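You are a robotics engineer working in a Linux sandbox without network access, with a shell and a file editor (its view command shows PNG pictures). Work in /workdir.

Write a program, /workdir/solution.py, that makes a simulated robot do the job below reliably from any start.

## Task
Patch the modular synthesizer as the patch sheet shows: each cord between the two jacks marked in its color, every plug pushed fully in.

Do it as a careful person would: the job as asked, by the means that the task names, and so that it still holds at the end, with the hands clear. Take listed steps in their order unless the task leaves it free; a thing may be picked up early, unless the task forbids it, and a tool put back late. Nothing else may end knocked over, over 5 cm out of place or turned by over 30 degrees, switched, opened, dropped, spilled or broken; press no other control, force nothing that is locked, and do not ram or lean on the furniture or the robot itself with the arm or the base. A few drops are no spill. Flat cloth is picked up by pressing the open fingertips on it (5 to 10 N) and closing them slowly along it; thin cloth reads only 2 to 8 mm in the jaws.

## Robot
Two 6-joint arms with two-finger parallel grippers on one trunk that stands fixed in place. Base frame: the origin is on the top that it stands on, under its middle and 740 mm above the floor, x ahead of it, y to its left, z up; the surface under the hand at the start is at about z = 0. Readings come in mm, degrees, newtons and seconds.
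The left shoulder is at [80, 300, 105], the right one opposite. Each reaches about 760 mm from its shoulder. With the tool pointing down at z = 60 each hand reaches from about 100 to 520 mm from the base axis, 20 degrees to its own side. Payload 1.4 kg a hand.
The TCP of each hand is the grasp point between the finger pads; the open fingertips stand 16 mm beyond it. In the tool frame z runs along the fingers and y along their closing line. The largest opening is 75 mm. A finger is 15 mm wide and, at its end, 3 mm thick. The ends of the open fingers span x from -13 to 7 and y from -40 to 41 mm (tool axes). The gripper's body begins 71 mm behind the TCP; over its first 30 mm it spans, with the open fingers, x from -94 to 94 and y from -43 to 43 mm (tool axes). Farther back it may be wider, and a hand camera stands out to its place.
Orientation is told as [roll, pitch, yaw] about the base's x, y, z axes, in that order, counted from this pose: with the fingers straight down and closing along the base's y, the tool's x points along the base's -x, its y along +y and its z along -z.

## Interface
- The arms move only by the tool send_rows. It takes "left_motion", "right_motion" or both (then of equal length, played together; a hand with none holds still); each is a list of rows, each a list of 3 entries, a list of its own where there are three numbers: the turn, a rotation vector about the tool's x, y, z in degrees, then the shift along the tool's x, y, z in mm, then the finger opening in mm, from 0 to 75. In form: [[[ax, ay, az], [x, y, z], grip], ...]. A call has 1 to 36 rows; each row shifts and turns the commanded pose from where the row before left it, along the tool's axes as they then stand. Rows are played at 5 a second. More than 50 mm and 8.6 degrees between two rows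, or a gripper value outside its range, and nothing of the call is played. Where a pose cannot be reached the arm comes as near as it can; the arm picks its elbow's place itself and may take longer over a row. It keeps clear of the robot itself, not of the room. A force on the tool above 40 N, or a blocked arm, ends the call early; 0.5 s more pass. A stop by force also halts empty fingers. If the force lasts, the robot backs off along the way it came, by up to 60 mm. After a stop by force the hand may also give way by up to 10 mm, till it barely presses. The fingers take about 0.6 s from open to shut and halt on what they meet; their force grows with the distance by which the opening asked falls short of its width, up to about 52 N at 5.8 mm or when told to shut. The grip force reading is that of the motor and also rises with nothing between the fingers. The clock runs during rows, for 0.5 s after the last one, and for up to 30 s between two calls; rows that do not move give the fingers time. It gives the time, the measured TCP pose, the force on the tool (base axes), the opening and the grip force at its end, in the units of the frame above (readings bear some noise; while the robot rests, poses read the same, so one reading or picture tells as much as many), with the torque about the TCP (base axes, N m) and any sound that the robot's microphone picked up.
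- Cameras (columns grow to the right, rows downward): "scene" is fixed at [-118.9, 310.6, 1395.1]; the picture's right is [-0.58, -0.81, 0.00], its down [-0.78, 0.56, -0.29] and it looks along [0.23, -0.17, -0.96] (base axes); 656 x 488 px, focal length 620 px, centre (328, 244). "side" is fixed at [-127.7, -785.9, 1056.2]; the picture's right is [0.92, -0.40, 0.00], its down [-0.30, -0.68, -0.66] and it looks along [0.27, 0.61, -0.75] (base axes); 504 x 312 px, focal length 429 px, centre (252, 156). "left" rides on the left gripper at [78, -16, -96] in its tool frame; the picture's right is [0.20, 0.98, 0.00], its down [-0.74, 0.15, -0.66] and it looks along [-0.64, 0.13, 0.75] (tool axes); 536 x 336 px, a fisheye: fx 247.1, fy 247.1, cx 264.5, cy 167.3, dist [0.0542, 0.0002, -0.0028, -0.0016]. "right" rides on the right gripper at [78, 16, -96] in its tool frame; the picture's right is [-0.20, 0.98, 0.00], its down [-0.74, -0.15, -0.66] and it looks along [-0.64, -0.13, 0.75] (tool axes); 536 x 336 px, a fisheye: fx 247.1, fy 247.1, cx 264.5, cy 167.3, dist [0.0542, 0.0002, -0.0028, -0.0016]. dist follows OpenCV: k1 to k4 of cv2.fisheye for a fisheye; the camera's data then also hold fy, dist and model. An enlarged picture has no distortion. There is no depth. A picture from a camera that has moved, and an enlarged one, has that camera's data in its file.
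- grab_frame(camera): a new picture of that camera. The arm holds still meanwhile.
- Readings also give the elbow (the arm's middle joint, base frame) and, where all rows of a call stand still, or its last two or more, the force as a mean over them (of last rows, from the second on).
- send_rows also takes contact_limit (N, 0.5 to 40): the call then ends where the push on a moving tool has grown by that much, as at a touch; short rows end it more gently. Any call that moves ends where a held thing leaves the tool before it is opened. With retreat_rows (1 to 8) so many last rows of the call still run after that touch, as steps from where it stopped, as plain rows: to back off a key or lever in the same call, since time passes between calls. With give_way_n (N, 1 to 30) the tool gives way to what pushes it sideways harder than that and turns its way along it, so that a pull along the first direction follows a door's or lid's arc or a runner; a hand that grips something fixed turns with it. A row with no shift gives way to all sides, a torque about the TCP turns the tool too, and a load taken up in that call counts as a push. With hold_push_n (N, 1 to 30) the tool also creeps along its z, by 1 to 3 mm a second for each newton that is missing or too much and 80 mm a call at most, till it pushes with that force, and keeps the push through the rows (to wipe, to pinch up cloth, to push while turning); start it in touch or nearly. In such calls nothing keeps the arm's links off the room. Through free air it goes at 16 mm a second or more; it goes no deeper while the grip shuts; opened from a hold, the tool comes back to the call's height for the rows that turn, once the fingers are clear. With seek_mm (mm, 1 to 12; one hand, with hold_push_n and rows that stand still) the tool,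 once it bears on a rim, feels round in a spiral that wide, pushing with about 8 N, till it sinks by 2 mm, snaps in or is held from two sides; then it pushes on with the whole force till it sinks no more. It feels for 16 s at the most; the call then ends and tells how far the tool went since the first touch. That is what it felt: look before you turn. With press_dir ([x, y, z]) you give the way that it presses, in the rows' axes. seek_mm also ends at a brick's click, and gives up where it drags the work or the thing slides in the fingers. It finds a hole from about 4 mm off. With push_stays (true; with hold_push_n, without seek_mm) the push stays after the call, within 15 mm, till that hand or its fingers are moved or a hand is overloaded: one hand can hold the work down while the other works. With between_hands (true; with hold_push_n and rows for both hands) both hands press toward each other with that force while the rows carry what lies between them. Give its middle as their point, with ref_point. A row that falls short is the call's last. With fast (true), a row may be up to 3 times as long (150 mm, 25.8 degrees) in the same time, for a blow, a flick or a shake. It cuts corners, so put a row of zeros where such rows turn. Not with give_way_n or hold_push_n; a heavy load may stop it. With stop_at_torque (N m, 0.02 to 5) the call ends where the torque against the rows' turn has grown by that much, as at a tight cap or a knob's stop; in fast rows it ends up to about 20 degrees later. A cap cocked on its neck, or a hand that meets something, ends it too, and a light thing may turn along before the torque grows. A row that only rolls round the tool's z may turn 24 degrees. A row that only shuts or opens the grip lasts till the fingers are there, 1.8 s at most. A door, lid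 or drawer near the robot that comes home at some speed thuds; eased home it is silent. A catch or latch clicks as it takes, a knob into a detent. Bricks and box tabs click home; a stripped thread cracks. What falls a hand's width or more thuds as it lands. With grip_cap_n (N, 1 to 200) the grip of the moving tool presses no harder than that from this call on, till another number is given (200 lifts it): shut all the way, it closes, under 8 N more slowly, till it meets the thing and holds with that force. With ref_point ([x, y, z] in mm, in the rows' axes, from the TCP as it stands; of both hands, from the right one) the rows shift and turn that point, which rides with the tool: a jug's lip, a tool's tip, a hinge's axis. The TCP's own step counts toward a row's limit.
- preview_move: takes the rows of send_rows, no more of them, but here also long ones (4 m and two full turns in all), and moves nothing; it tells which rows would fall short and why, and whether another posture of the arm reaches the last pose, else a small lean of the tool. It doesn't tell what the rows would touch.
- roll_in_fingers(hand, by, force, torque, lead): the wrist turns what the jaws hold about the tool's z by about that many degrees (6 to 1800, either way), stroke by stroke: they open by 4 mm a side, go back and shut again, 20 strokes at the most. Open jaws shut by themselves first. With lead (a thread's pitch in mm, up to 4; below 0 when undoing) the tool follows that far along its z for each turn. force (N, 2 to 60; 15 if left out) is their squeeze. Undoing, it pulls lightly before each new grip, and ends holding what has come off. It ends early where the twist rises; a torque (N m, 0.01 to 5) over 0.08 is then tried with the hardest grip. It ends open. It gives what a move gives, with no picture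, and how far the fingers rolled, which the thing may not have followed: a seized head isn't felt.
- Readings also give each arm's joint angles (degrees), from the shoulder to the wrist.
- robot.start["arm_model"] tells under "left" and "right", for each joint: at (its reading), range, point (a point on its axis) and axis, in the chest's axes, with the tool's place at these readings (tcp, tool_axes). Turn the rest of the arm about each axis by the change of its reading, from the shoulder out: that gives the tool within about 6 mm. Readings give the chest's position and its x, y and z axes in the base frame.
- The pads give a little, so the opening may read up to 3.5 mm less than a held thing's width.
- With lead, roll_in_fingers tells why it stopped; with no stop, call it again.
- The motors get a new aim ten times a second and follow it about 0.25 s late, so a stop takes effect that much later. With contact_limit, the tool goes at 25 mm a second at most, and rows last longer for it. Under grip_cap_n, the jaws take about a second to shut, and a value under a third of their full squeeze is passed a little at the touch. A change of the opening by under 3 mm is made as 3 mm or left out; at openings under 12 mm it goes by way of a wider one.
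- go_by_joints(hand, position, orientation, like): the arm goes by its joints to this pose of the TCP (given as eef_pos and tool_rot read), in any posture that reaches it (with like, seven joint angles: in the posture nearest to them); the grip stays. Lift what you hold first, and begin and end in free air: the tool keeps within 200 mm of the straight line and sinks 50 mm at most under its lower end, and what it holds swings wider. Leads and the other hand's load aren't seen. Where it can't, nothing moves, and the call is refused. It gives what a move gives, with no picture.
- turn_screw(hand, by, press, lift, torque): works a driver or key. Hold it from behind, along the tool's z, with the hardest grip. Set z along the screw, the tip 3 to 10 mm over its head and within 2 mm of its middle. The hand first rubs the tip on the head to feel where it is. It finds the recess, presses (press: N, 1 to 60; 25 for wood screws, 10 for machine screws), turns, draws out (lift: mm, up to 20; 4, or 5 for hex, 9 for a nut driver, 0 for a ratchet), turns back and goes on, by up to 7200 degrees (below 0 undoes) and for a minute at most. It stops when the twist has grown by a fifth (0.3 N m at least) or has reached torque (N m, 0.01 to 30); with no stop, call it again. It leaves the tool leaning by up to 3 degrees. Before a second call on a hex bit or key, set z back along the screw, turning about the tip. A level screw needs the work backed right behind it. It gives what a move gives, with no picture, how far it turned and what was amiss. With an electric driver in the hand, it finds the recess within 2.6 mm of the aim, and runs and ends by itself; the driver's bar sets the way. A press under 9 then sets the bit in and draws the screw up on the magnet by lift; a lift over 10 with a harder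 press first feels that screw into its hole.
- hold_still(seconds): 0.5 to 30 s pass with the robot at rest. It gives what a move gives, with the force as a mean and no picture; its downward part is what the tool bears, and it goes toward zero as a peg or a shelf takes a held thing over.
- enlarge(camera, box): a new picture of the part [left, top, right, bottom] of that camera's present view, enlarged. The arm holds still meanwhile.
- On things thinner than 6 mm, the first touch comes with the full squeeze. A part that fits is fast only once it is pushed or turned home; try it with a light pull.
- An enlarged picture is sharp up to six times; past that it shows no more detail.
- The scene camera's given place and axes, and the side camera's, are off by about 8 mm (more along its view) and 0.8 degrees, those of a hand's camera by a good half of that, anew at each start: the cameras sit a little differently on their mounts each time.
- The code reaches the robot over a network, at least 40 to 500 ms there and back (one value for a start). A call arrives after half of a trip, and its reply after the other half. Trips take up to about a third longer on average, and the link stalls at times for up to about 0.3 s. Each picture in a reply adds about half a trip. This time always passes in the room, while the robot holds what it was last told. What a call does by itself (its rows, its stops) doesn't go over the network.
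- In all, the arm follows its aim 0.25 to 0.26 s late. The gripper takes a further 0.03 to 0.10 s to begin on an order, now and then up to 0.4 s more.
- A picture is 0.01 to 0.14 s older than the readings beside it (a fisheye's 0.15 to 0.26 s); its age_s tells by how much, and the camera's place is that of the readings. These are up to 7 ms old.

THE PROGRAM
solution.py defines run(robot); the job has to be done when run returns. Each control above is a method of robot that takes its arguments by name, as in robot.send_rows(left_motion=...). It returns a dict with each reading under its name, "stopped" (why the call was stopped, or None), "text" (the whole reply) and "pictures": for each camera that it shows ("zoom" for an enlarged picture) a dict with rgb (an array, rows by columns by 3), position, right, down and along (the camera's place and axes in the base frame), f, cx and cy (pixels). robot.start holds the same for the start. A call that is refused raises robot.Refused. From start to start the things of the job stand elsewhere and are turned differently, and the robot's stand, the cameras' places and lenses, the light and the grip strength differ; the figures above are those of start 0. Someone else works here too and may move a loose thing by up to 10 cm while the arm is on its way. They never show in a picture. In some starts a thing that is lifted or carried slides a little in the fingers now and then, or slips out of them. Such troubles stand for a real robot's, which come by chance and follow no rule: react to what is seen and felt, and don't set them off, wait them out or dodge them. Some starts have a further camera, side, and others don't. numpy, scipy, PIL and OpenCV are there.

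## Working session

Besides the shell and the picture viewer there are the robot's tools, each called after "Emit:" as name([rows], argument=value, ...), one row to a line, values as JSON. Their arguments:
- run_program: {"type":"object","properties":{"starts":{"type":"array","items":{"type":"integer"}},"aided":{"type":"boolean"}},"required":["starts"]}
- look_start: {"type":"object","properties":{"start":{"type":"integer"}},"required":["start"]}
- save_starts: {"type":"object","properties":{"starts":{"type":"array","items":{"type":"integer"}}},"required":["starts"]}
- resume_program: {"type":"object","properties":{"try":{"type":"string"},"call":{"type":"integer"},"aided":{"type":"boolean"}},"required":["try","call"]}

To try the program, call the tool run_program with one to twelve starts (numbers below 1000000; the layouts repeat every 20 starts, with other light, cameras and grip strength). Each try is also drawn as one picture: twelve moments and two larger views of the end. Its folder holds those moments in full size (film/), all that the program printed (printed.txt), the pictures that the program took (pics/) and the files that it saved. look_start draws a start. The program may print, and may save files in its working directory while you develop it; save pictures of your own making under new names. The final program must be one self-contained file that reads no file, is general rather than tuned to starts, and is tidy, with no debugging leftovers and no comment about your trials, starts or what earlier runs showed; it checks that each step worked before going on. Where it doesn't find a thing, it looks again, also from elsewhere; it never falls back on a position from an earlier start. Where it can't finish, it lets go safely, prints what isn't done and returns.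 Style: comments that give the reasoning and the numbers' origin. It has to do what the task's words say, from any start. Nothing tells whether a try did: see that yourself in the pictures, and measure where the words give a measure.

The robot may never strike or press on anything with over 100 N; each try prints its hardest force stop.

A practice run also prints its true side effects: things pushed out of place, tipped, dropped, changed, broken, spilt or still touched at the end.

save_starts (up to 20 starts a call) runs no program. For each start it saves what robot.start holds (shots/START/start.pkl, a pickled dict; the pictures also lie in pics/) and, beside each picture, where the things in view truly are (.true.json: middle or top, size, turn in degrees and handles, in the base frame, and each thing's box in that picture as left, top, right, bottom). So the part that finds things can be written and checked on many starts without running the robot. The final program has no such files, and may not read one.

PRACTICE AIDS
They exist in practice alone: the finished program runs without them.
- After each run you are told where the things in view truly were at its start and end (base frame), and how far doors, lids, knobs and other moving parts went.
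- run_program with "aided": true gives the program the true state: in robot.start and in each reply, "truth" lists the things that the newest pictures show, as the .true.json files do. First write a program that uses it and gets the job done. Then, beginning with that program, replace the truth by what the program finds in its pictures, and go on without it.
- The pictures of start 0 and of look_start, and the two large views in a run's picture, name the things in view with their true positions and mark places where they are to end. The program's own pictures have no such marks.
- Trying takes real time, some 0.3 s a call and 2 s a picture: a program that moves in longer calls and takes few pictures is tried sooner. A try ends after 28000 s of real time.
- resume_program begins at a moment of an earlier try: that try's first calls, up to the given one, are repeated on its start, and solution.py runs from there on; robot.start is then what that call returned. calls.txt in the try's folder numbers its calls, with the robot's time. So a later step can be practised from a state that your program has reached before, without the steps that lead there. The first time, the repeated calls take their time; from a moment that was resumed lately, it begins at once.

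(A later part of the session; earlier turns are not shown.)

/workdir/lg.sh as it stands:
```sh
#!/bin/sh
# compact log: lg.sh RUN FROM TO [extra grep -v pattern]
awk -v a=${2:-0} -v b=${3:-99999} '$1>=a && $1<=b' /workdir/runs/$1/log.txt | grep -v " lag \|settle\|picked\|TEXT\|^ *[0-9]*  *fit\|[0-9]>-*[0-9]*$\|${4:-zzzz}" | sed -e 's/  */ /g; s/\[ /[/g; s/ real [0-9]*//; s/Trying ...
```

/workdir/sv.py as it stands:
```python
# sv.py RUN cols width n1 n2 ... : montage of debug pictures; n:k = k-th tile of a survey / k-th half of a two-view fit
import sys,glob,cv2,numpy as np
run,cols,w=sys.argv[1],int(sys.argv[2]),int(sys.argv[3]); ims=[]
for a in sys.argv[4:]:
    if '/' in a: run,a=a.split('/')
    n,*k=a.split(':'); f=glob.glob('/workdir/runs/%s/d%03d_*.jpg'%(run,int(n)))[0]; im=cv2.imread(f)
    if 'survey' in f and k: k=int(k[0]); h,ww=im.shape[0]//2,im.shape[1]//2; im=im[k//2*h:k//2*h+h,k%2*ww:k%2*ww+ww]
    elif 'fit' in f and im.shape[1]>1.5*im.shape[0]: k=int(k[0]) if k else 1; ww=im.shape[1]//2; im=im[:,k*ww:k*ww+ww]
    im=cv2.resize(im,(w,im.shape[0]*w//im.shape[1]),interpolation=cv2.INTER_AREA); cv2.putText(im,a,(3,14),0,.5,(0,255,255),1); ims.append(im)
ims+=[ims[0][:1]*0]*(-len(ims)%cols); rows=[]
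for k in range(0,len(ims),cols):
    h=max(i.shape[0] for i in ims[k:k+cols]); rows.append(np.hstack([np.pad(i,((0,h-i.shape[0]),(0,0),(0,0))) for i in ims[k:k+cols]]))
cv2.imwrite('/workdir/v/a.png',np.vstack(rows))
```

```bash
cd /workdir; cat m/e_arm.py; sed -n 1,80p m/b_panel.py
```

```text
# ------------------------------------------------------------------------------------- the arms

JOINTS = [0, 1, 3, 4, 5, 6]  # the third of the seven readings is a dummy
# N m per radian, from the force readings against the lag behind the command.
STIFFNESS = np.array([80.0, 80, 80, 10, 10, 10])


class Chain:
    """An arm's joints as its readings have them."""

    SQUARE = np.array([0.0, 0, 90, 0, 90, 0])

    def __init__(self, start, side):
        model, chest = start['arm_model'][side], np.array(start['chest position'])
        self.home, self.range = np.array(model['at'])[JOINTS], np.array(model['range'])[JOINTS]
        self.range[2, 0] = 28  # the elbow is straight at 14 degrees; nearer, it loses control
        self.points = np.array(model['point'])[JOINTS] + chest
        self.axes = unit(np.array(model['axis'])[JOINTS])
        self.tcp = np.array(model['tcp']) + chest
        self.tool = Rotation.from_matrix(np.array(model['tool_axes']).T).as_matrix()
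        # The links, taken in the posture with the upper arm upright and all the rest level.
        tcp, self.level_tool, points, axes = self.forward(self.SQUARE)
        wrist = np.r_[points[4, :2], points[5, 2]]  # where the last two axes meet
        self.to_wrist = (wrist - tcp) @ self.level_tool
        self.links = np.diff(np.vstack([points[:4], wrist]), axis=0) @ [1, 0, 1j]
        self.senses = np.round(axes[range(6), [2, 1, 1, 1, 2, 0]])

    def forward(self, q):
        """The tool's place and axes, and each joint's place and axis."""
        R, t, points, axes = np.eye(3), np.zeros(3), [], []
        for axis, point, angle in zip(self.axes, self.points, q - self.home):
            points.append(R @ point + t)
            axes.append(R @ axis)
            R = R @ turn(axis * angle)
            t = points[-1] - R @ point
        return R @ self.tcp + t, R @ self.tool, np.array(points), np.array(axes)

    def inverse(self, p, R):
        """Joint angles for a pose, with the elbow up; the joints' ranges are not heeded."""
        wrist = p + R @ self.to_wrist - self.points[0]
        swing = azimuth_of(wrist)
        pitch, side, roll = Rotation.from_matrix(
            turn(-swing * UP) @ R @ self.level_tool.T).as_euler('YZX', True)
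        # In the arm's upright plane, points are complex numbers: ahead and up.
        foot, upper, fore, last = self.links
        span = norm(wrist[:2]) + 1j * wrist[2] - foot - last * np.exp(-1j * np.radians(pitch))
        cosine = (abs(span) ** 2 + abs(upper) ** 2 - abs(fore) ** 2) / (2 * abs(span * upper))
        elbow = abs(upper) * span / abs(span) * np.exp(1j * np.arccos(np.clip(cosine, -1, 1)))
        first, second = np.angle([upper / elbow, fore / (span - elbow)], deg=True)
        q = self.SQUARE + self.senses * [swing, first, second - first, wrapped(pitch - second),
                                         side, roll]
        P, Q, points, axes = self.forward(q)  # one step more for the model's rounded figures
        J = np.vstack([np.cross(axes, P - points).T, 200 * axes.T])
        error = np.r_[p - P, 200 * cv2.Rodrigues(R @ Q.T)[0].ravel()]
        return q + np.degrees(np.linalg.solve(J.T @ J + np.eye(6), J.T @ error)).clip(-1, 1)

    def weight(self, q):
        """Roughly the torque (N m) with which each joint bears the links beyond it."""
        P, R, points, axes = self.forward(q)
        middles = np.array([points[1:3].mean(0), points[2:4].mean(0), points[4], points[5],
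                            P - R @ [46, 0, 95]])
        kilos = np.triu(np.tile([1.3, 1.0, 0.5, 0.4, 0.7], (6, 1)), -1)
        levers = np.cross(axes[:, None], points[:, None] - middles)[..., 2]
        return 9.8e-3 * (kilos * levers).sum(1)


class Hand:
    """An arm that knows where its tool truly is, and moves it there in spite of friction.

    Its errors are a vector that is fitted to where the hand camera finds itself over the panel.
    """

    # Each joint's offset, sag (per N m) and backlash; the camera's shift and turn on its mount;
    # the base's shift and tilt in the world. Means and spreads are from fits to many views.
    OFFSET, SAG, BACKLASH = slice(0, 6), slice(6, 12), slice(12, 18)
    MOUNT_SHIFT, MOUNT_TURN = slice(18, 21), slice(21, 24)
    BASE_SHIFT, BASE_TILT = slice(24, 27), slice(27, 29)
    MEAN = np.r_[np.zeros(6), 0, .06, .06, .3, .35, 0, -.15, -.07, -.03, -.03, -.07, -.04,
                 np.zeros(11)]
    SPREAD = np.r_[1, 1, 1, 2.5, 2, 3, .001, .04, .08, .15, .2, .001, [.04] * 6,
                   3, 3, 7, .4, .4, .4, 12, 12, 8, .25, .25]

    def __init__(self, robot, side):
        self.robot, self.side, self.chain = robot, side, Chain(robot.start, side)
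        self.errors, self.heard = self.MEAN.copy(), ''
        self.sightings, self.trusted = [], 0  # of the panel, and how many are sure to be right
        self.q, self.way = self.chain.home, np.zeros(6)  # way: where each joint is in its backlash
        # How far the command has to lead each joint to move it, upward and downward.
        self.friction = np.outer([1, -1], [.35, .9, .8, .7, .65, .6])
        self._read(robot.start)
        self.lens = View(robot.start['pictures'][side])
        self.mount_p, self.mount_R = (self.lens.p - self.p) @ self.R, self.R.T @ self.lens.R
        self.opening = min(self.width, 75.0)
        self.anchor()

    def _read(self, reply):
        def reading(name):
            return np.array(reply[f'{self.side}_{name}'], float)

        self.reply, self.width = reply, float(reading('gripper_width'))
        self.p, self.force = reading('eef_pos'), reading('contact_force')
        self.heard += ' '.join(re.findall('heard:(.*)', reply['text']))
        self.R = Rotation.from_euler('xyz', reading('tool_rot'), True).as_matrix() @ TOOL_DOWN
        q = self.chain.inverse(self.p, self.R)  # finer than the joint angles are told
        self.way = np.clip(self.way + (q - self.q) / 0.15, -1, 1)
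        self.q = q

    def anchor(self):
        """Make the commanded pose, from which the rows count, a known one: the present."""
        self.aim_q, self.aim = self.q, (self.p, self.R)
        angles = Rotation.from_matrix(self.R @ TOOL_DOWN).as_euler('xyz', True)
        try:
            self._read(self.robot.go_by_joints(
                hand=self.side, position=self.p.tolist(), orientation=angles.tolist(),
                like=np.insert(self.q, 2, 0).tolist()))
            self.anchored = True
        except self.robot.Refused:  # as where a joint has been pushed past the end of its range
            self.anchored = False

    def back_out(self):
        """Lift the hand and turn its fingers down, row by row, until it can be anchored again."""
        for _ in range(10):
            if not self.anchored:
                spin = np.cross(self.R[:, 2], -UP) @ self.R
                row = [(8 * spin / max(norm(spin), 0.14)).tolist(), (25 * UP @ self.R).tolist(),
                       self.opening]
                self._read(self.robot.send_rows(**{f'{self.side}_motion': [row]}))
                self.anchor()

    # ---- where the tool and the camera truly are

    def _true(self, q, way, weight, errors):
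        q = q + errors[self.OFFSET] + errors[self.SAG] * weight + errors[self.BACKLASH] * way
        p, R = self.chain.forward(q)[:2]
        tilt, foot = turn(np.r_[errors[self.BASE_TILT], 0]), self.chain.points[0]
        return tilt @ (p - foot) + foot + errors[self.BASE_SHIFT], tilt @ R

    def _eye(self, p, R, errors):
        return (p + R @ (self.mount_p + self.mount_R @ errors[self.MOUNT_SHIFT]),
                R @ self.mount_R @ turn(errors[self.MOUNT_TURN]))

    def pose(self, q=None):
        """The tool's true pose, now or at other joint readings."""
        q = self.q if q is None else q
        return self._true(q, self.way, self.chain.weight(q), self.errors)

    def _placed(self, picture):
        view = View(picture)
        p, R = self._eye(*self.pose(), self.errors)
        return view.placed(p, R @ (self.R @ self.mount_R).T @ view.R)

    def eye_at(self, p, R):
        """The hand camera as it will stand with the tool at this pose."""
        return self.lens.placed(*self._eye(p, R, self.errors))

    def look(self):
        return self._placed(self.robot.grab_frame(camera=self.side)['pictures'][self.side])

    def look_at(self, point, radius):
        """An enlarged view of so many mm round a point."""
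        box = self.eye_at(*self.pose()).box_round(point, radius, True)
        return self._placed(self.robot.enlarge(camera=self.side, box=box)['pictures']['zoom'])

    def take_bearings(self, panel):
        """Find the camera's place from the panel and learn from it; False if it wasn't seen."""
        view = self.look()
        found = len(self.sightings) >= 3 and panel.locate(view, False) or panel.locate(view, True)
        # Once the arm is known, a surprise of a centimetre means that labels were mistaken.
        if not found or len(self.sightings) >= 6 and norm(found.p - view.p) > 10:
            return False
        self.sightings.append((self.q, self.way, self.chain.weight(self.q), found.p, found.R))

        def misfit(z):
            errors, rows = self.MEAN + z * self.SPREAD, []
            for q, way, weight, p, R in self.sightings:
                P, Q = self._eye(*self._true(q, way, weight, errors), errors)
                rows.append(np.r_[(P - p) / 0.4, cv2.Rodrigues(Q @ R.T)[0].ravel() / 0.002])
            rows[-1] = 4 * rows[-1]  # the next move is made here, so this view has to fit best
            return np.concatenate([z] + rows)

        z = least_squares(misfit, (self.errors - self.MEAN) / self.SPREAD, max_nfev=4).x
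        self.errors = self.MEAN + z * self.SPREAD
        return True

    def joints_for(self, p, R, margin=2.0):
        """Joint readings that put the tool truly at this pose."""
        tilt, foot = turn(np.r_[self.errors[self.BASE_TILT], 0]), self.chain.points[0]
        q = self.chain.inverse((p - foot - self.errors[self.BASE_SHIFT]) @ tilt + foot, tilt.T @ R)
        q = q - self.errors[self.OFFSET]
        q = q - self.errors[self.SAG] * self.chain.weight(q)
        if self.room(q) < margin:
            raise Unreachable('out of reach')
        return q

    def room(self, q):
        """Degrees left to the nearest end of a joint's range."""
        return np.minimum(q - self.chain.range[:, 0], self.chain.range[:, 1] - q).min()

    def meets_itself(self, q):
        """Whether the robot would hold back from this joint command to keep clear of itself."""
        over = np.r_[q[0], 30, 80, 60, q[4:]]  # an open posture from which to come down
        rows, (p, R) = [], self.aim
        for stop in [*np.linspace(self.aim_q, over, 6)[1:], q]:
            P, Q = self.chain.forward(stop)[:2]
            rows.append([turn_vector(R.T @ Q).tolist(), ((P - p) @ R).tolist(), 26])
            p, R = P, Q
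        text = self.robot.preview_move(**{f'{self.side}_motion': rows})['text']
        return f'row {len(rows)}' in text

    # ---- moving

    def rows_to(self, path):
        """Rows through these joint commands, each within 40 mm and 8 degrees."""
        rows, (p, R) = [], self.aim
        for q in path:
            P, Q = self.chain.forward(np.clip(q, *(self.chain.range + [0.7, -0.7]).T))[:2]
            spin = turn_vector(R.T @ Q)
            n = int(max(norm(P - p) / 40, norm(spin) / 8)) + 1
            rows += [[(spin / n).tolist(), ((P - p) @ R @ turn(spin * k / n) / n).tolist(),
                      self.opening] for k in range(n)]
            p, R = P, Q
        return rows, (p, R)

    def command(self, path=(), opening=None, rest=2, **options):
        """Send joint commands as they are, then rest for some rows."""
        if opening is not None:
            self.opening = float(opening)
        rows, aim = self.rows_to(path)
        rows += [[[0, 0, 0], [0, 0, 0], self.opening]] * rest
        for k in range(0, len(rows), 36):
            reply = self.robot.send_rows(**{f'{self.side}_motion': rows[k:k + 36]}, **options)
            self._read(reply)
            if reply['stopped'] or re.search('short|commanded pose', reply['text']):
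                self.anchor()
                raise Trouble(f"the {self.side} arm stopped ({reply['stopped'] or 'fell short'})")
        self.aim = aim
        if len(path):
            self.aim_q = path[-1]

    def has_heard(self, sound):
        """Whether this sound came since it was last asked for."""
        heard, self.heard = sound in self.heard, self.heard.replace(sound, '')
        return heard

    def is_held_back(self):
        """Whether a joint lags more than friction explains: by about 3 N at the fingers."""
        return (np.abs(self.aim_q - self.q) > [3.5, 3.5, 3.5, 4, 4, 4]).any()

    def follow(self, path, free=True, push=None, **options):
        """Go through joint readings, with the command ahead by each joint's friction.

        With push (a point of the tool and a force), it is also ahead by what that force takes.
        """
        backlash = self.errors[self.BACKLASH]
        commands, last = [], self.q + backlash * self.way
        for q in path:
            way = np.sign(q - last) * (np.abs(q - last) > 0.04)
            lead = np.select([way > 0, way < 0], self.friction,
                             np.clip(self.aim_q - self.q, *self.friction[::-1]))
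            commands.append(q + lead - backlash * np.where(way == 0, self.way, way))
            last = q
        if push:
            commands = [self.pushing(q, *push) for q in commands]
        self.command(commands, **options)
        if free and not self.is_held_back():  # what is left of the lead is the friction here
            lag = np.clip(self.aim_q - self.q, -2.5, 2.5)
            self.friction = np.where([way > 0, way < 0], lag, self.friction)

    def swing(self, *stops, **options):
        """Go to joint readings one after another, all joints evenly."""
        path = [self.q]
        for q in stops:
            path += list(np.linspace(path[-1], q, int(np.abs(q - path[-1]).max() / 6) + 2)[1:])
        self.follow(path[1:], **options)

    def line_path(self, q, *poses, step=25):
        """Joint readings along straight lines from q through true poses."""
        path, (p, R) = [], self.pose(q)
        for P, Q in poses:
            spin = turn_vector(Q @ R.T)
            n = int(max(norm(P - p) / step, norm(spin) / 6)) + 1
            for t in np.arange(1, n + 1) / n:
                path.append(self.joints_for(p + t * (P - p), turn(t * spin) @ R, 1))
            p, R = P, Q
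        return path

    def line(self, *poses, step=25, **options):
        self.follow(self.line_path(self.q, *poses, step=step), **options)

    def settle(self, p, R, within=0.7):
        """Go to a pose in free air, and again while friction leaves the tool off it."""
        for _ in range(4):
            self.line((p, R))
            if norm((self.pose()[0] - p) * [1, 1, 0.4]) < within:
                return

    def pushing(self, q, point, force, twist=(0, 0, 0)):
        """The command that makes the tool, held at q, push and twist (N m) at a point of it."""
        p, R, points, axes = self.chain.forward(q)
        torque = np.cross(axes, p + R @ point - points) @ force / 1000 + axes @ twist
        return q + np.degrees(torque / STIFFNESS)


# ------------------------------------------------------------------------------ the synthesizer
# Measured in pictures. The panel's frame has its origin on the panel in the middle of the front
# row of jacks, x toward the back and y to the left.

MAT_TOP, PANEL_TOP = 9.0, 61.0
JACKS = np.array([[46.0 * row, 154.0 - 44 * column, 0.5] for row in (0, 1) for column in range(8)])
KNOBS = np.array([[102.0, 154.0 - 44 * column, 0] for column in range(8)])
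KNOB_RADIUS, KNOB_HEIGHT = 11.0, 17.0
FRONT_WALL, BACK_WALL, HALF_WIDTH = -31.0, 139.0, 191.0  # the width with the wooden cheeks
MAT_FRONT, MAT_BACK, MAT_HALF_WIDTH = -75.0, 260.0, 455.0


def jack_name(jack):
    return f"{('front', 'back')[jack // 8]} jack {jack % 8 + 1}"


def rough_panel(view):
    """Origin and yaw of the dark panel amid its light mat, to a centimetre or two."""
    per_mm, best = 0.25, (-np.inf, None, None)
    shape = grid(FRONT_WALL - 36, BACK_WALL + 28, -220, 220, 0, per_mm)
    inside = to_box(shape, [FRONT_WALL - 6, -184, -1], [BACK_WALL, 184, 1]) < 0
    weights = (~inside / (~inside).sum() - inside / inside.sum()).astype(np.float32)
    ground = np.log(cv2.medianBlur(view.rgb.max(2), 11) + 10.0).astype(np.float32)  # without print
    for yaw in range(-40, 41, 4):
        points = grid(40, 720, -700, 700, PANEL_TOP, per_mm) @ turn(yaw * UP).T
        image = np.where(view.sees(points), view.sample(ground, points), np.median(ground))
        _, top, _, (column, row) = cv2.minMaxLoc(cv2.matchTemplate(image, weights, cv2.TM_CCORR))
        if top > best[0]:
            best = top, points[row, column] - turn(yaw * UP) @ shape[0, 0], yaw
    return best[1:]


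def nut_map(view, points, per_mm):
    """How much each of these points looks like the middle of a jack's bright nut."""
    n = int(9 * per_mm)
    r = np.hypot(*np.mgrid[-n:n + 1, -n:n + 1]) / per_mm
    ring = cv2.GaussianBlur(((r > 3.5) & (r < 6.6)).astype(np.float32), (0, 0), 0.8)
    image = cv2.copyMakeBorder(view.sample(view.whiteness, points), n, n, n, n,
                               cv2.BORDER_REPLICATE)
    return cv2.matchTemplate(image, ring, cv2.TM_CCOEFF_NORMED) * view.sees(points, 15)


class Panel:
    """Where the panel is, how it looks, and from that where any camera is that sees it."""

    PER_MM = 3.0
    # Patches with print in them: both halves of each jack's label, and each knob's label.
    MARKS = np.array([[x, y + side, 0] for x in (-15.5, 30.5) for y in JACKS[:8, 1]
                      for side in (-8, 8)] + [[83, y, 0] for y in JACKS[:8, 1]])

    def __init__(self, views, origin, yaw):
        """From enlarged views of the fixed camera and a rough pose."""
        self.o, self.R = origin, turn(yaw * UP)
        nuts = self._nuts(views)

        def misfit(x):
            jacks = JACKS @ turn(x[8] * UP).T + [x[6], x[7], 0]
            errors = [views[k].moved(x).pixel(self.world(jacks[j])) - uv for k, j, uv in nuts]
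            # The camera's own errors are about 8 mm and 0.8 degrees, mostly along its view.
            return np.r_[np.ravel(errors) / 0.3, x[:6] / [5, 5, 10, 0.5, 0.5, 0.5]]

        fit = least_squares(misfit, np.zeros(9), loss='soft_l1')
        if len({j for _, j, _ in nuts}) < 13 or np.median(np.abs(fit.fun)) > 3:
            raise Trouble('the jacks were not found')
        self.o, self.R = self.world([fit.x[6], fit.x[7], 0]), self.R @ turn(fit.x[8] * UP)
        self.camera_error = fit.x[:6]
        points = self.world(grid(-40, 145, -185, 185, 0, self.PER_MM))
        views = [view.moved(self.camera_error) for view in views]
        weights = [cv2.distanceTransform(view.sees(points, 2).astype(np.uint8), cv2.DIST_L2, 3)
                   .clip(1e-6, 60) for view in views]
        self.texture = np.average([view.sample(view.whiteness, points) for view in views],
                                  0, weights).astype(np.float32)

    def _nuts(self, views):
        """(view, jack, pixel) for each nut seen, numbered by the grid that fits most of them."""
        points = grid(-70, 120, -230, 230, JACKS[0, 2], 2)
        seen = []
        for k, view in enumerate(views):
            score = nut_map(view, self.world(points), 2)
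            peaks = (score == cv2.dilate(score, np.ones((31, 31)))) & (score > 0.5)
```

```bash
cd /workdir; F='s/close [0-9]* [^|]*/close/g; s/|LAG \[[^|]*//g; s/\(|close[ 0-9]*\)\{3,\}/|closeN/g'; sh lg.sh 028_start701 1450 1700 | sed "$F" | cut -c1-520; echo; sh lg.sh 028_start706 1150 1500 | sed "$F" | cut -c1-620; echo;  sh lg.sh 028_start706 1900 2200 | sed "$F" | cut -c1-620; echo;  sh lg.sh 028_start706 2500 3100 | sed "$F" | cut -c1-900; echo; sh lg.sh 028_start706 3400 4350 | sed "$F" | cut -c1-620
```

```text
|floor 9.7 z29.6 e-0.0 [-1.8 -1.1]|held 68 [-7 0] a32|floor 0.5 z29.1 e0.6 [-1.5 -4.3]|held 69 [-3 0] a31|held 70 [-1 -3] a26 s0.32 a31|held 71 [-5 8] a88 T[]/21|enter 6|back 5.5 72|missed: the plug has slid in the fingers|!! the back wall is out of reach 73|lay right o[10 -300 -45] az180 r0
1604  74 5/5 o[19 -303 -45] az154 z7|pick r|floor 2.1 z24.4 e0.2 [-0.6 0.2]|held 77 [-5 8] a29|held 78 [-3 7] a24 s0.31 a29|held 79 [-6 9] a66 T[]/0|enter 11|back -1.25 80

|b0|t2.5|t7.5|e 16.6|az 190|Pn7 19.3 F23,24,28,29,32,33,4|took l [-6 5] a68 s0.00 az 190|REDO 15|enter 15|back None 50|t0.2|t1.2|t1.2|t1.5|t1.2|t1.3|t1.0|missed: the plug did not find back jack 8|held 51 [-10 9] a62 s0.30 a67 T[]/5|enter 15|back 7.5 52|missed: the plug has slid in the fingers|held 53 [-14 3] a61 s0.32 a62 T[]/6|!! no jack is within reach 54|lay left g[10 260 -45] az180 r0|PANEL MOVED [250.3 76.7 61 ]
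1403  55 7/7 g[23 235 -45] az237 z11|pick l|floor 3.6 z24.2 e0.5 [-1.2 1.3]|held 58 [-4 4] a26 s0.32 a31|held 59 [-4 5] a25|held 60 [-7 8] a61 T[]/5|enter 15

|back -1.0 76|SEATED 5
1918  77 5/5 o[113 -265 -45] az278 z8|pick r|floor 9.6 z32.7 e0.1 [-0.3 0.1]|held 80 [-5 -1] a31|held 81 [-4 -2] a27 s0.35 a31|held 82 [-6 5] a84 T[]/17|enter 14|back 1.5 83|t8.8|missed: the tip is not where it was seen|!! the back wall is out of reach 84|lay right o[10 -300 -45] az180 r0
2072  85 5/5 o[35 -310 -45] az167 z9|pick r|close|close|floor 0.7 z25.7 e0.3 [-1.2 -0.6]|held 90 [-3 8] a26|held 91 [-4 8] a25 s0.31 a26|held 92 [-7 12] a67 T[]/0|enter 11|b0|t-0.1

|Pn3 30.4 snap F14,18,2|back -1.0 105|SEATED 2
2524  106 3/3 b[90 284 -45] az80 z9|pick l|floor 8.4 z26.1 e0.1 [-3.1 -0.5]|held 109 [-7 5] a30|held 110 [-7 4] a31|held 111 [-5 1] a-19 s0.38 a31 T[]/85|held 112 [-3 0] a-21 s0.34 a-19|held 113 [-4 8] a80 T[]/13|enter 14|back 3.0 114|t11.1|missed: the tip is not where it was seen|held 115 [-3 3] a76 T[]/9|enter 14|back -1.5 116|t8.5|missed: the tip is not where it was seen|held 117 [-1 2] a80 T[]/14|enter 14|b0|t9.1|missed: the tip is not where it was seen|held 119 [1 -1] a82 T[]/14|enter 14|back 4.25 120|t7.7|missed: the tip is not where it was seen|!! the blue plug would not go into back jack 7 121|lay left b[10 260 -45] az180 r0
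2847  122 3/3 b[26 263 -45] az249 z11|pick l|floor 3.7 z22.2 e0.7 [-1.1 -1.1]|held 125 [-4 6] a27 s0.31 a29|held 126 [-3 6] a26 s0.34 a27|held 127 [-8 10] a67 s0.30 a26 T[]/0|enter 14|back -4.25 128|t2.6|t8.7|e 16.5|az 180|Pn7 18.9 F24,24,28,27,29,30,5|took l [-3 6] az 184|REDO 14|enter 14|b0|t1.4|t8.2|e 10.6|e 18.7|az 200|Pn3 28.4 snap F19,20,4|b0|SEATED 14
3084  131 2/2 p[1 -221 -44] az174 z8 p[1 -262 -45] az177 z8|pick r

|closeN|pick r back|floor -4.4 z33.7 e0.9 [2.2 2.7]|!! the purple plug was not taken as it should be 160
3517  161 0/1|closeN|pick r back|floor -6.3 z34.1 e-3.0 [0.7 2.5]|held 182 [-3 11] 0,180 a-156 s0.30 a-158|lay right p[10 -280 -45] az140 r0
3821  183 1/1 p[-3 -266 -45] az170 z8|pick r|floor -1.9 z28.0 e0.7 [-0.7 -0.2]|held 186 [-4 10] a10|held 187 [-4 10] a9|!! in row 4 (right hand): the held thing left the tool
3914  189 1/1 p[213 -172 -45] az188 z9|pick r|floor -1.8 z27.0 e0.7 [-0.6 -0.9]|held 192 [-3 13] a-11|held 193 [-5 14] a-9|held 194 [-5 25] a67 T[]/1|enter 3|LAG held [2.7 -4.7 -2.7 -2.4 -6.6 6.2]|LAG held [2.7 -4.7 -2.7 -2.4 -6.6 6.2]|!! a cord holds the hand back 195|lay right p[10 -260 -45] az180 r0|LAG held [-1.4 -5.2 -0.7 4.3 -4.6 -2.8]|LAG held [-1.4 -5.2 -0.7 4.3 -4.6 -2.8]|!! a cord holds the hand back 196|heard thud
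4035  197 1/1 p[102 -338 -45] az35 z8|pick r back|floor 3.0 z26.4 e0.6 [-2.1 -0.1]|held 200 [-5 10] -0,180 a-169|!! the purple plug was not taken as it should be 201
4088  202 1/1 p[101 -332 -45] az45 z7|pick r|close|close|floor -4.1 z28.0 e1.8 [0.8 -0.1]|held 207 [-2 11] a10|held 208 [-2 11] a8|held 209 [-8 19] a63 s0.30 a8 T[]/4|enter 3|back 1.25 210|t3.1|t10.4|e 18.3|az 180|Pn3 29.9 snap F21,20,2|b0|SEATED 3
4243  212 0/0|inspect 0|b0|inspect 1|b0|inspect 2|b0|inspect 10|b0|inspect 3|back -1.0 217|inspect 11|b0|inspect 4|back -1.0 219|inspect 12|b0|inspect 5|b0|inspect 6|back 1.0 222|inspect 14|b0|inspect 15|b0|!! All cords are patched and all plugs are home 225|END seated 12 previews 95
```

```bash
cd /workdir; awk '$1>=2524 && $1<=2850' runs/028_start706/log.txt | grep -v '>' | cut -c1-150; python3 sv.py 028_start706 4 380 109 111 113 114 115 117 119 121
```

```text
2524 SURVEY 106 3/3 b[ 90 284 -45] az80 r-18 z9 real 3920
2524  pick l 
2549      fit 107 b[ 90 279 -34] az79 r-23 s0.34 [10, 10]
2554      fit 108 b[ 89 278 -36] az79 r-26 s0.30 [11]
2564    floor 8.4 z26.1 e0.1 [-3.1 -0.5]
2570      held 109 [-7  5] 3,1 a30 s0.25 w13.0 a26 
2570  picked l p[ 92.4 282.4  -5.7] f[ 0.9 -0.9 -1.5] w13.0
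2587      held 110 [-7  4] 3,1 a31 s0.28 w13.0 a30 
2609      held 111 [-5  1] 2,-0 a-19 s0.38 w12.6 a31 T[]/85
2622      held 112 [-3  0] 1,-1 a-21 s0.34 w12.6 a-19 
2655      held 113 [-4  8] 2,-2 a80 s0.21 w13.0 a-21 T[]/13
2655  enter 14
2667    back 3.0 114
2676    settle [ 1.1 -2.6  0.9]
2679    t11.1
2680    missed: the tip is not where it was seen
2696      held 115 [-3  3] 1,-1 a76 s0.18 w12.6 a80 T[]/9
2696  enter 14
2710    back -1.5 116
2719    settle [-0.8  1.4  0.6]
2722    t8.5
2723    missed: the tip is not where it was seen
2739      held 117 [-1  2] 1,-3 a80 s0.19 w13.0 a76 T[]/14
2739  enter 14
2753    back 0.75 118
2763    settle [ 0.9 -0.7 -1.8]
2765    t9.1
2767    missed: the tip is not where it was seen
2782      held 119 [ 1 -1] 1,-3 a82 s0.21 w13.0 a80 T[]/14
2782  enter 14
2797    back 4.25 120
2806    settle [ 0.5 -0.6  0.7]
2809    t7.7
2810    missed: the tip is not where it was seen
2812 !! Trying again: the blue plug would not go into back jack 7. 121
2814  lay left b[ 10 260 -45] az180 r0
2847 SURVEY 122 3/3 b[ 26 263 -45] az249 r4 z11 real 4411
2847  pick l 
```

View /workdir/v/a.png

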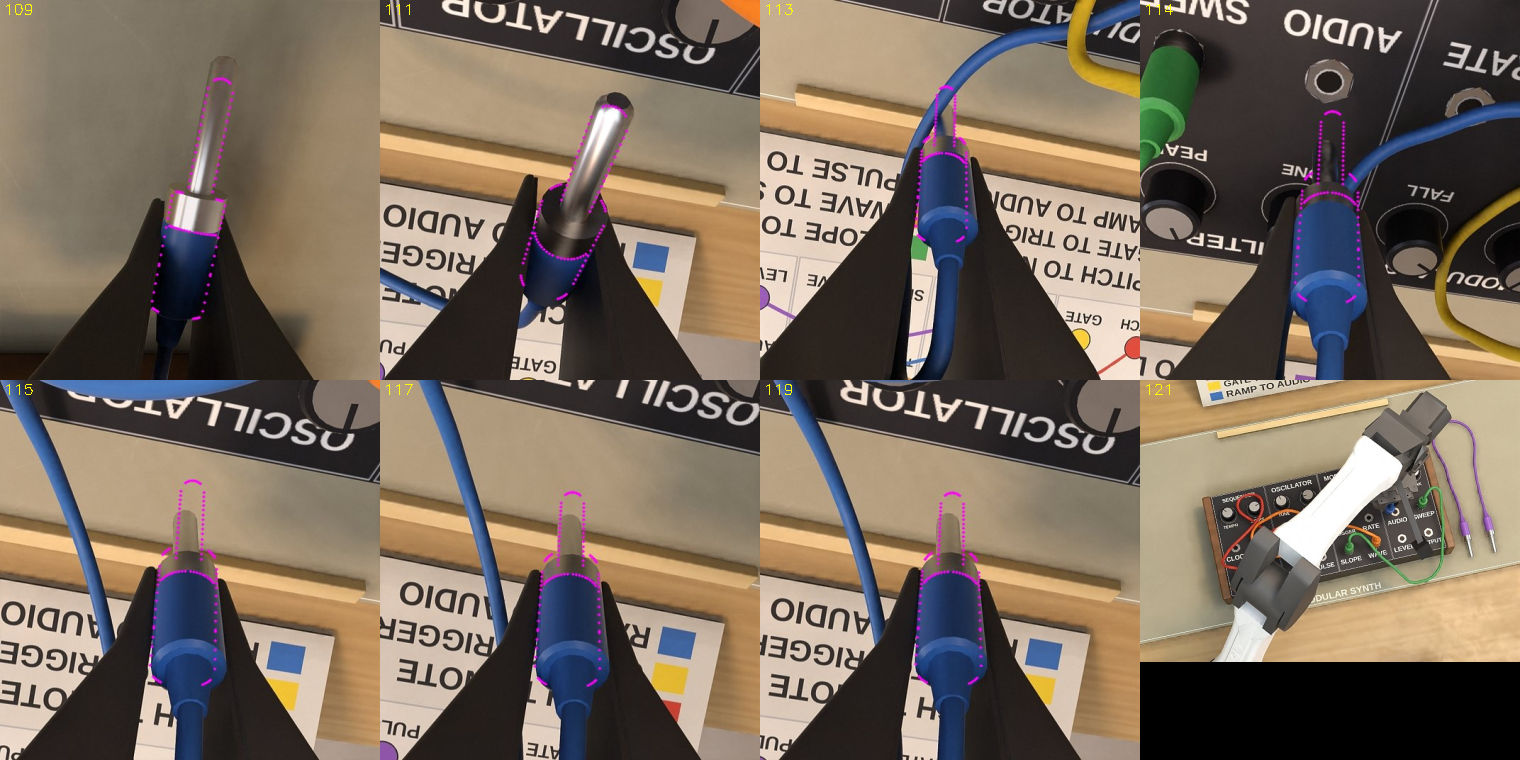

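```bash
cd /workdir; F='s/close [0-9]* [^|]*/close/g; s/|LAG \[[^|]*//g; s/\(|close[ 0-9]*\)\{3,\}/|closeN/g'; sh lg.sh 028_start703 1780 3300 | sed "$F" | cut -c1-420; python3 sv.py 028_start703 3 520 93 118 127 146 214 221
```

```text
|t10.2|e 17.3|az 219|Pn4 30.3 snap F17,22,21,5|b0|SEATED 2
1827  86 3/3 b[48 279 -45] az103 z11|pick l|floor 4.3 z25.4 e0.4 [-2.5 -1.2]|held 89 [-4 5] a14|held 90 [-2 3] a12 s0.33 a14|!! in row 4 (left hand): the held thing left the tool
1916  92 3/3 b[110 -82 7] az48 z8|!! a blue plug cannot be reached 93
1916  94 3/3 b[110 -82 7] az48 z8|close|!! a blue plug cannot be reached 96
1959  97 3/3 b[111 -82 7] az53 z9|closeN|!! a blue plug cannot be reached 118
2134  119 3/3 b[108 -88 7] az224 z7|DRAW OUT blue|reach 2|b0|heard pop|took l [-4 5] az 210|lay left b[160 300 -45] az180 r0
2210  121 4/4 b[103 313 -45] az218 z12 b[59 392 -45] az124 z11|pick l|floor 4.4 z26.7 e1.0 [-1.2 -0.5]|held 124 [-8 10] a9|held 125 [-9 11] a9 s0.33 a9|held 126 [-14 11] a66 s0.10 w0.0 a9 T[]/1|!! the blue plug has turned in the fingers 127
2295  128 3/4 b[39 296 -45] az231 z11|closeN|pick l|floor -0.0 z27.1 e1.2 [-0.9 -0.9]|held 139 [-5 10] a27|held 140 [-4 10] a25 s0.34 a27|held 141 [-9 14] a66 T[]/0|enter 2|b0|t2.4|t8.9|e 16.7|az 210|Pn4 30.1 snap F14,21,19,4|b0|SEATED 2
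2497  144 2/3|close|!! a blue plug cannot be reached 146
2532  147 3/3 b[147 115 -45] az94 z4|closeN|!! a blue plug cannot be reached 166
2739  167 3/3 b[64 138 7] az42 z-0|closeN|pick l|close 190|close 191|!! the blue plug is not as it was seen 192
2976  193 3/3 b[147 115 -45] az279 z-0|closeN|!! a blue plug cannot be reached 214
3148  215 3/3 b[143 119 7] az245 z-0|DRAW OUT blue|reach 2|b0|heard pop|took l [-3 5] az 210|lay left b[160 300 -45] az180 r0
3216  217 4/4 b[118 362 -45] az36 z11 b[138 308 -46] az356 z6|pick l back|floor 1.6 z25.2 e0.9 [-0.4 -0.4]|held 220 [-3 11] -2,180 a180 s0.25 w16.8 a180|!! the blue plug was not taken as it should be 221
3268  222 4/4 b[119 360 -45] az33 z11 b[137 303 -45] az360 z10|pick l back|floor 2.8 z25.6 e0.9 [-0.6 -0.8]
```

View /workdir/v/a.png

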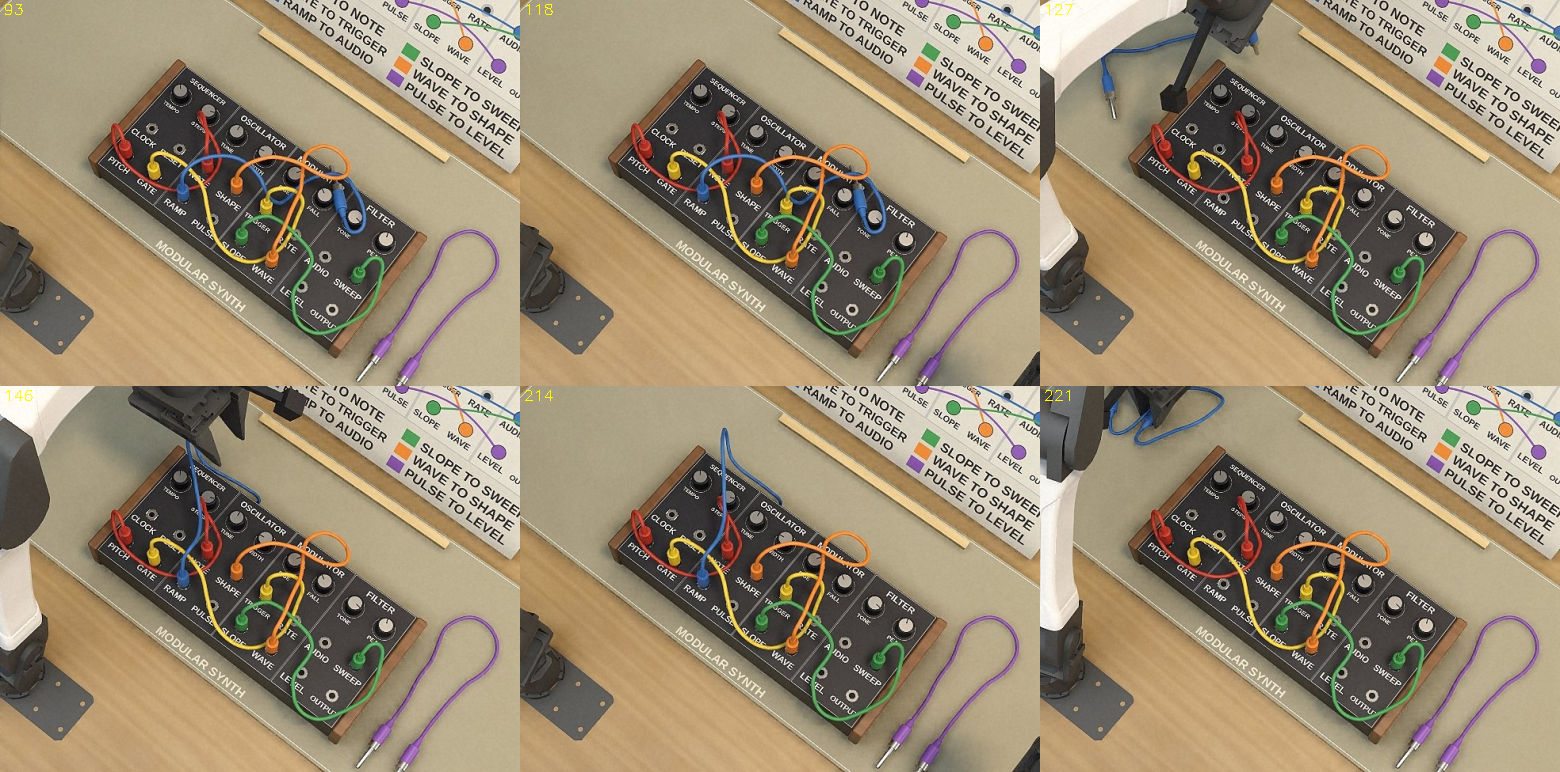

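```bash
cd /workdir; cat sw3.py; cat exp.py; cat exp_body.py; cat exp.json; ls -d runs/02[3-8]_* | sed 's/_.*//' | uniq -c
```

```text
import re,sys,glob
for f in sorted(sum((glob.glob('runs/%s*/log.txt'%a) for a in sys.argv[1:]),[])):
    L=open(f).read().split('\n'); i=0; sur=''
    while i<len(L):
        if 'fit' in L[i] and 'az' in L[i]: sur=re.sub(r' +',' ',re.search(r'[a-z]\[.*az\d+ r-?\d+',L[i]).group(0))
        if re.search(r'\d>-?\d+$',L[i]):
            j=i; seq=[]
            while re.search(r'\d>-?\d+$',L[j]): seq.append(L[j].split()[-1]); j+=1
            k=i
            while 'held ' not in L[k] or 'lag' in L[k].lower(): k-=1
            m=j
            while not re.search(r'held \d|!!',L[m]): m+=1
            h=lambda l:re.sub(r' +',' ',re.search(r'held \d+ .*? a-?\d+',l).group(0))[5:]
            after='DROP r'+re.search(r'row (\d)',L[m]).group(1) if 'left the tool' in L[m] else h(L[m])+' '+re.search(r'w[\d.]+',L[m]).group(0) if 'held ' in L[m] else L[m][-40:]
            print(f[14:17],L[i].split()[0],sur,'|',re.sub(r' -?\d,-?\d+','',h(L[k])),'|',' '.join(seq),'|',re.sub(r' -?\d,-?\d+','',after)); i=j
        i+=1

# ---- experiment: swing from a resumed moment
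import pickle,json,glob,os
np.set_printoptions(precision=1,suppress=True,linewidth=200)
def unplain(o):
    if isinstance(o,dict) and o.get('cls')=='Plug': return Plug(o['colour'],o['middle'],o['way'],o['score'])
    return o
def setup(robot,C):
    now=robot.start; start=pickle.load(open('/workdir/shots/%d/start.pkl'%C['start'],'rb'))
    class Px:
        def __getattr__(s,n): return getattr(robot,n)
    px=Px(); px.start=start
    a=Hand.anchor; Hand.anchor=lambda s:None
    job=Job(px); Hand.anchor=a
    hand=job.hands[C['hand']]; hand._read(now); hand.way[:]=0; hand.opening=0.0; hand.anchor()
    d='/workdir/runs/%s/'%C['run']
    K=pickle.load(open(d+'k%03d_survey.pkl'%C['survey'],'rb')); H=pickle.load(open(d+'k%03d_held.pkl'%C['held'],'rb'))
    pan=Panel.__new__(Panel); pan.o,pan.R=K['panel']['o'],K['panel']['R']; job.panel=pan
    job.plan=Planner(pan,job.hands,pan.world(SHEET_DOTS+[350,0,-61])); job.held=held=unplain(H['fit'])
    p,R=hand.pose(); angle=angle_in_fingers(held)
    lean=min((23,30,37),key=lambda l:0.6*shortfall(angle+l,52)+0.05*l)
    az0=azimuth_of(-pan.R[:,0]); slant=10*round(wrapped(azimuth_of(R[:,0])-az0)/10); y=pan.local(p+R@held.at(0))[1]
    print('lean',lean,np.degrees(np.arcsin(R[2,0])),'slant',wrapped(azimuth_of(R[:,0])-az0),'tip',pan.local(p+R@held.at(0)))
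    R=tool_axes(az0+slant,-lean); P=pan.world([BACK_WALL+2,y,-25])-R@held.at(0)-3*heading(az0+slant)
    def mis(z):
        e=hand.MEAN+z*hand.SPREAD; a,b=hand._true(hand.q,hand.way,hand.chain.weight(hand.q),e)
        return np.r_[z,(a-P)/.1,cv2.Rodrigues(b@R.T)[0].ravel()/.001]
    hand.errors=hand.MEAN+least_squares(mis,np.zeros(29)).x*hand.SPREAD
    return job,hand,y,az0+slant,lean
def arc_for(job,y,azimuth,lean):
    held=job.held; reach=norm((held.at(0)-PINCH)[::2])
    tip,R=job.panel.world([BACK_WALL+2,y,-25]),tool_axes(azimuth,-lean); poses=[(tip-R@held.at(0),R)]
    dip=np.degrees(np.arcsin(unit(R@(PINCH-held.at(0)))[2]))
    for t,rise in ((0.3,2),(0.62,1),(1,-1)):
        R=tool_axes(azimuth,-lean+t*(lean-SWING_LEAN)); pinch=tip+rise*UP-reach*heading(azimuth,-dip-t*(96-dip)); poses.append((pinch-R@PINCH,R))
    return poses
IM=[]
def shot(job,hand,tag):
    a=angle_in_fingers(job.held); ok=job.measure_held(hand,[a,a+12,a+25],[]); v=job.look_at_held(hand) if 0 else LAST[0]
    im=v.rgb.copy(); p=job.held
    for u in v.pixel(outline_points(v,p.middle[None],p.way[None])[0])[0]: cv2.circle(im,tuple(int(x) for x in np.clip(u,-99,999)),1,(255,0,255),-1)
    P,R=hand.pose(); w=job.held.carried_by(P,R)
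    T=[t for t in TR[0] if t['name']==p.colour+' patch plug' and norm(np.array(t['centre'])-P)<90]
    print(tag,'pinch',job.panel.local(P+R@PINCH)[::2]-[BACK_WALL,0],'held',p.middle[::2],'a%.0f s%.2f w%.1f'%(angle_in_fingers(p),p.score,hand.width),'tip',job.panel.local(w.at(0))[::2]-[BACK_WALL,0],[(job.panel.local(np.array(t['centre']))[::2]-[BACK_WALL,0],t.get('tilt')) for t in T])
    IM.append(cv2.resize(im,(400,400),interpolation=cv2.INTER_AREA))
LAST=[0]; TR=[[]]
_l=Job.look_at_held
def l(s,h): LAST[0]=_l(s,h); return LAST[0]
Job.look_at_held=l
def run(robot):
    C=json.load(open('/workdir/exp.json'))
    class Sp:
        start=robot.start
        def __getattr__(s,n):
            f=getattr(robot,n)
            if n!='enlarge': return f
            def g(**k):
                r=f(**k); TR[0]=r.get('truth') or []; return r
            return g
    job,hand,y,azimuth,lean=setup(Sp(),C)
    try: exec(open('/workdir/exp_body.py').read(),globals(),locals())
    except Trouble as t: print('TROUBLE',str(t)[:90])
    if IM:
        IM.extend([IM[0]*0]*(-len(IM)%4)); cv2.imwrite('m.png',np.vstack([np.hstack(IM[k:k+4]) for k in range(0,len(IM),4)])[...,::-1])
d=C.get('d',0); dz=C.get('dz',0)
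p,R=hand.pose(); toward=heading(azimuth)
hand.line((p-25*toward+10*UP,R),free=False)
R=tool_axes(azimuth,C.get('lean',8)); p=job.panel.world([205,y,-45])-R@PINCH
hand.line((p+30*UP,R),free=False)
p=job.feel_for_floor(hand,p,R)
hand.command(opening=20,rest=4)
hand.settle(p+4*UP-d*toward,R,1)
p=job.feel_for_floor(hand,p-d*toward,R)
if dz: hand.settle(p+dz*UP,R,1)
hand.command(opening=0,rest=8,grip_cap_n=C.get('grip',6))
hand.line((p+25*UP,R),free=False)
job.held=Plug('green',np.array([-4.+d,0,6+dz]),heading(0,0)); job.measure_held(hand,[-12,0,12],[]); print('picked',job.held.middle,angle_in_fingers(job.held),job.held.score)
LIGHT_GRIP=C.get('grip',6); globals()['LIGHT_GRIP']=LIGHT_GRIP
out=[]; _ln=Hand.line
def ln(h,*a,_ln=_ln,job=job,out=out,**k):
    _ln(h,*a,**k)
    if k.get('push'): P,R=h.pose(); out.append('%.1f>%.0f'%(norm(k['push'][1]),job.panel.local(P+R@PINCH)[0]-BACK_WALL))
Hand.line=ln
job.plan.standing={2:job.plug_in(2,'green',18)}
try: job.swing_upright(hand,job.hole(2))
finally: print(*out); print('end',job.held.middle,angle_in_fingers(job.held),job.held.score,hand.width)
{"start":712,"run":"028_start712","hand":0,"survey":43,"held":47,"d":5}
      2 runs/023
      5 runs/024
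      6 runs/025
      6 runs/026
      6 runs/027
     12 runs/028
```

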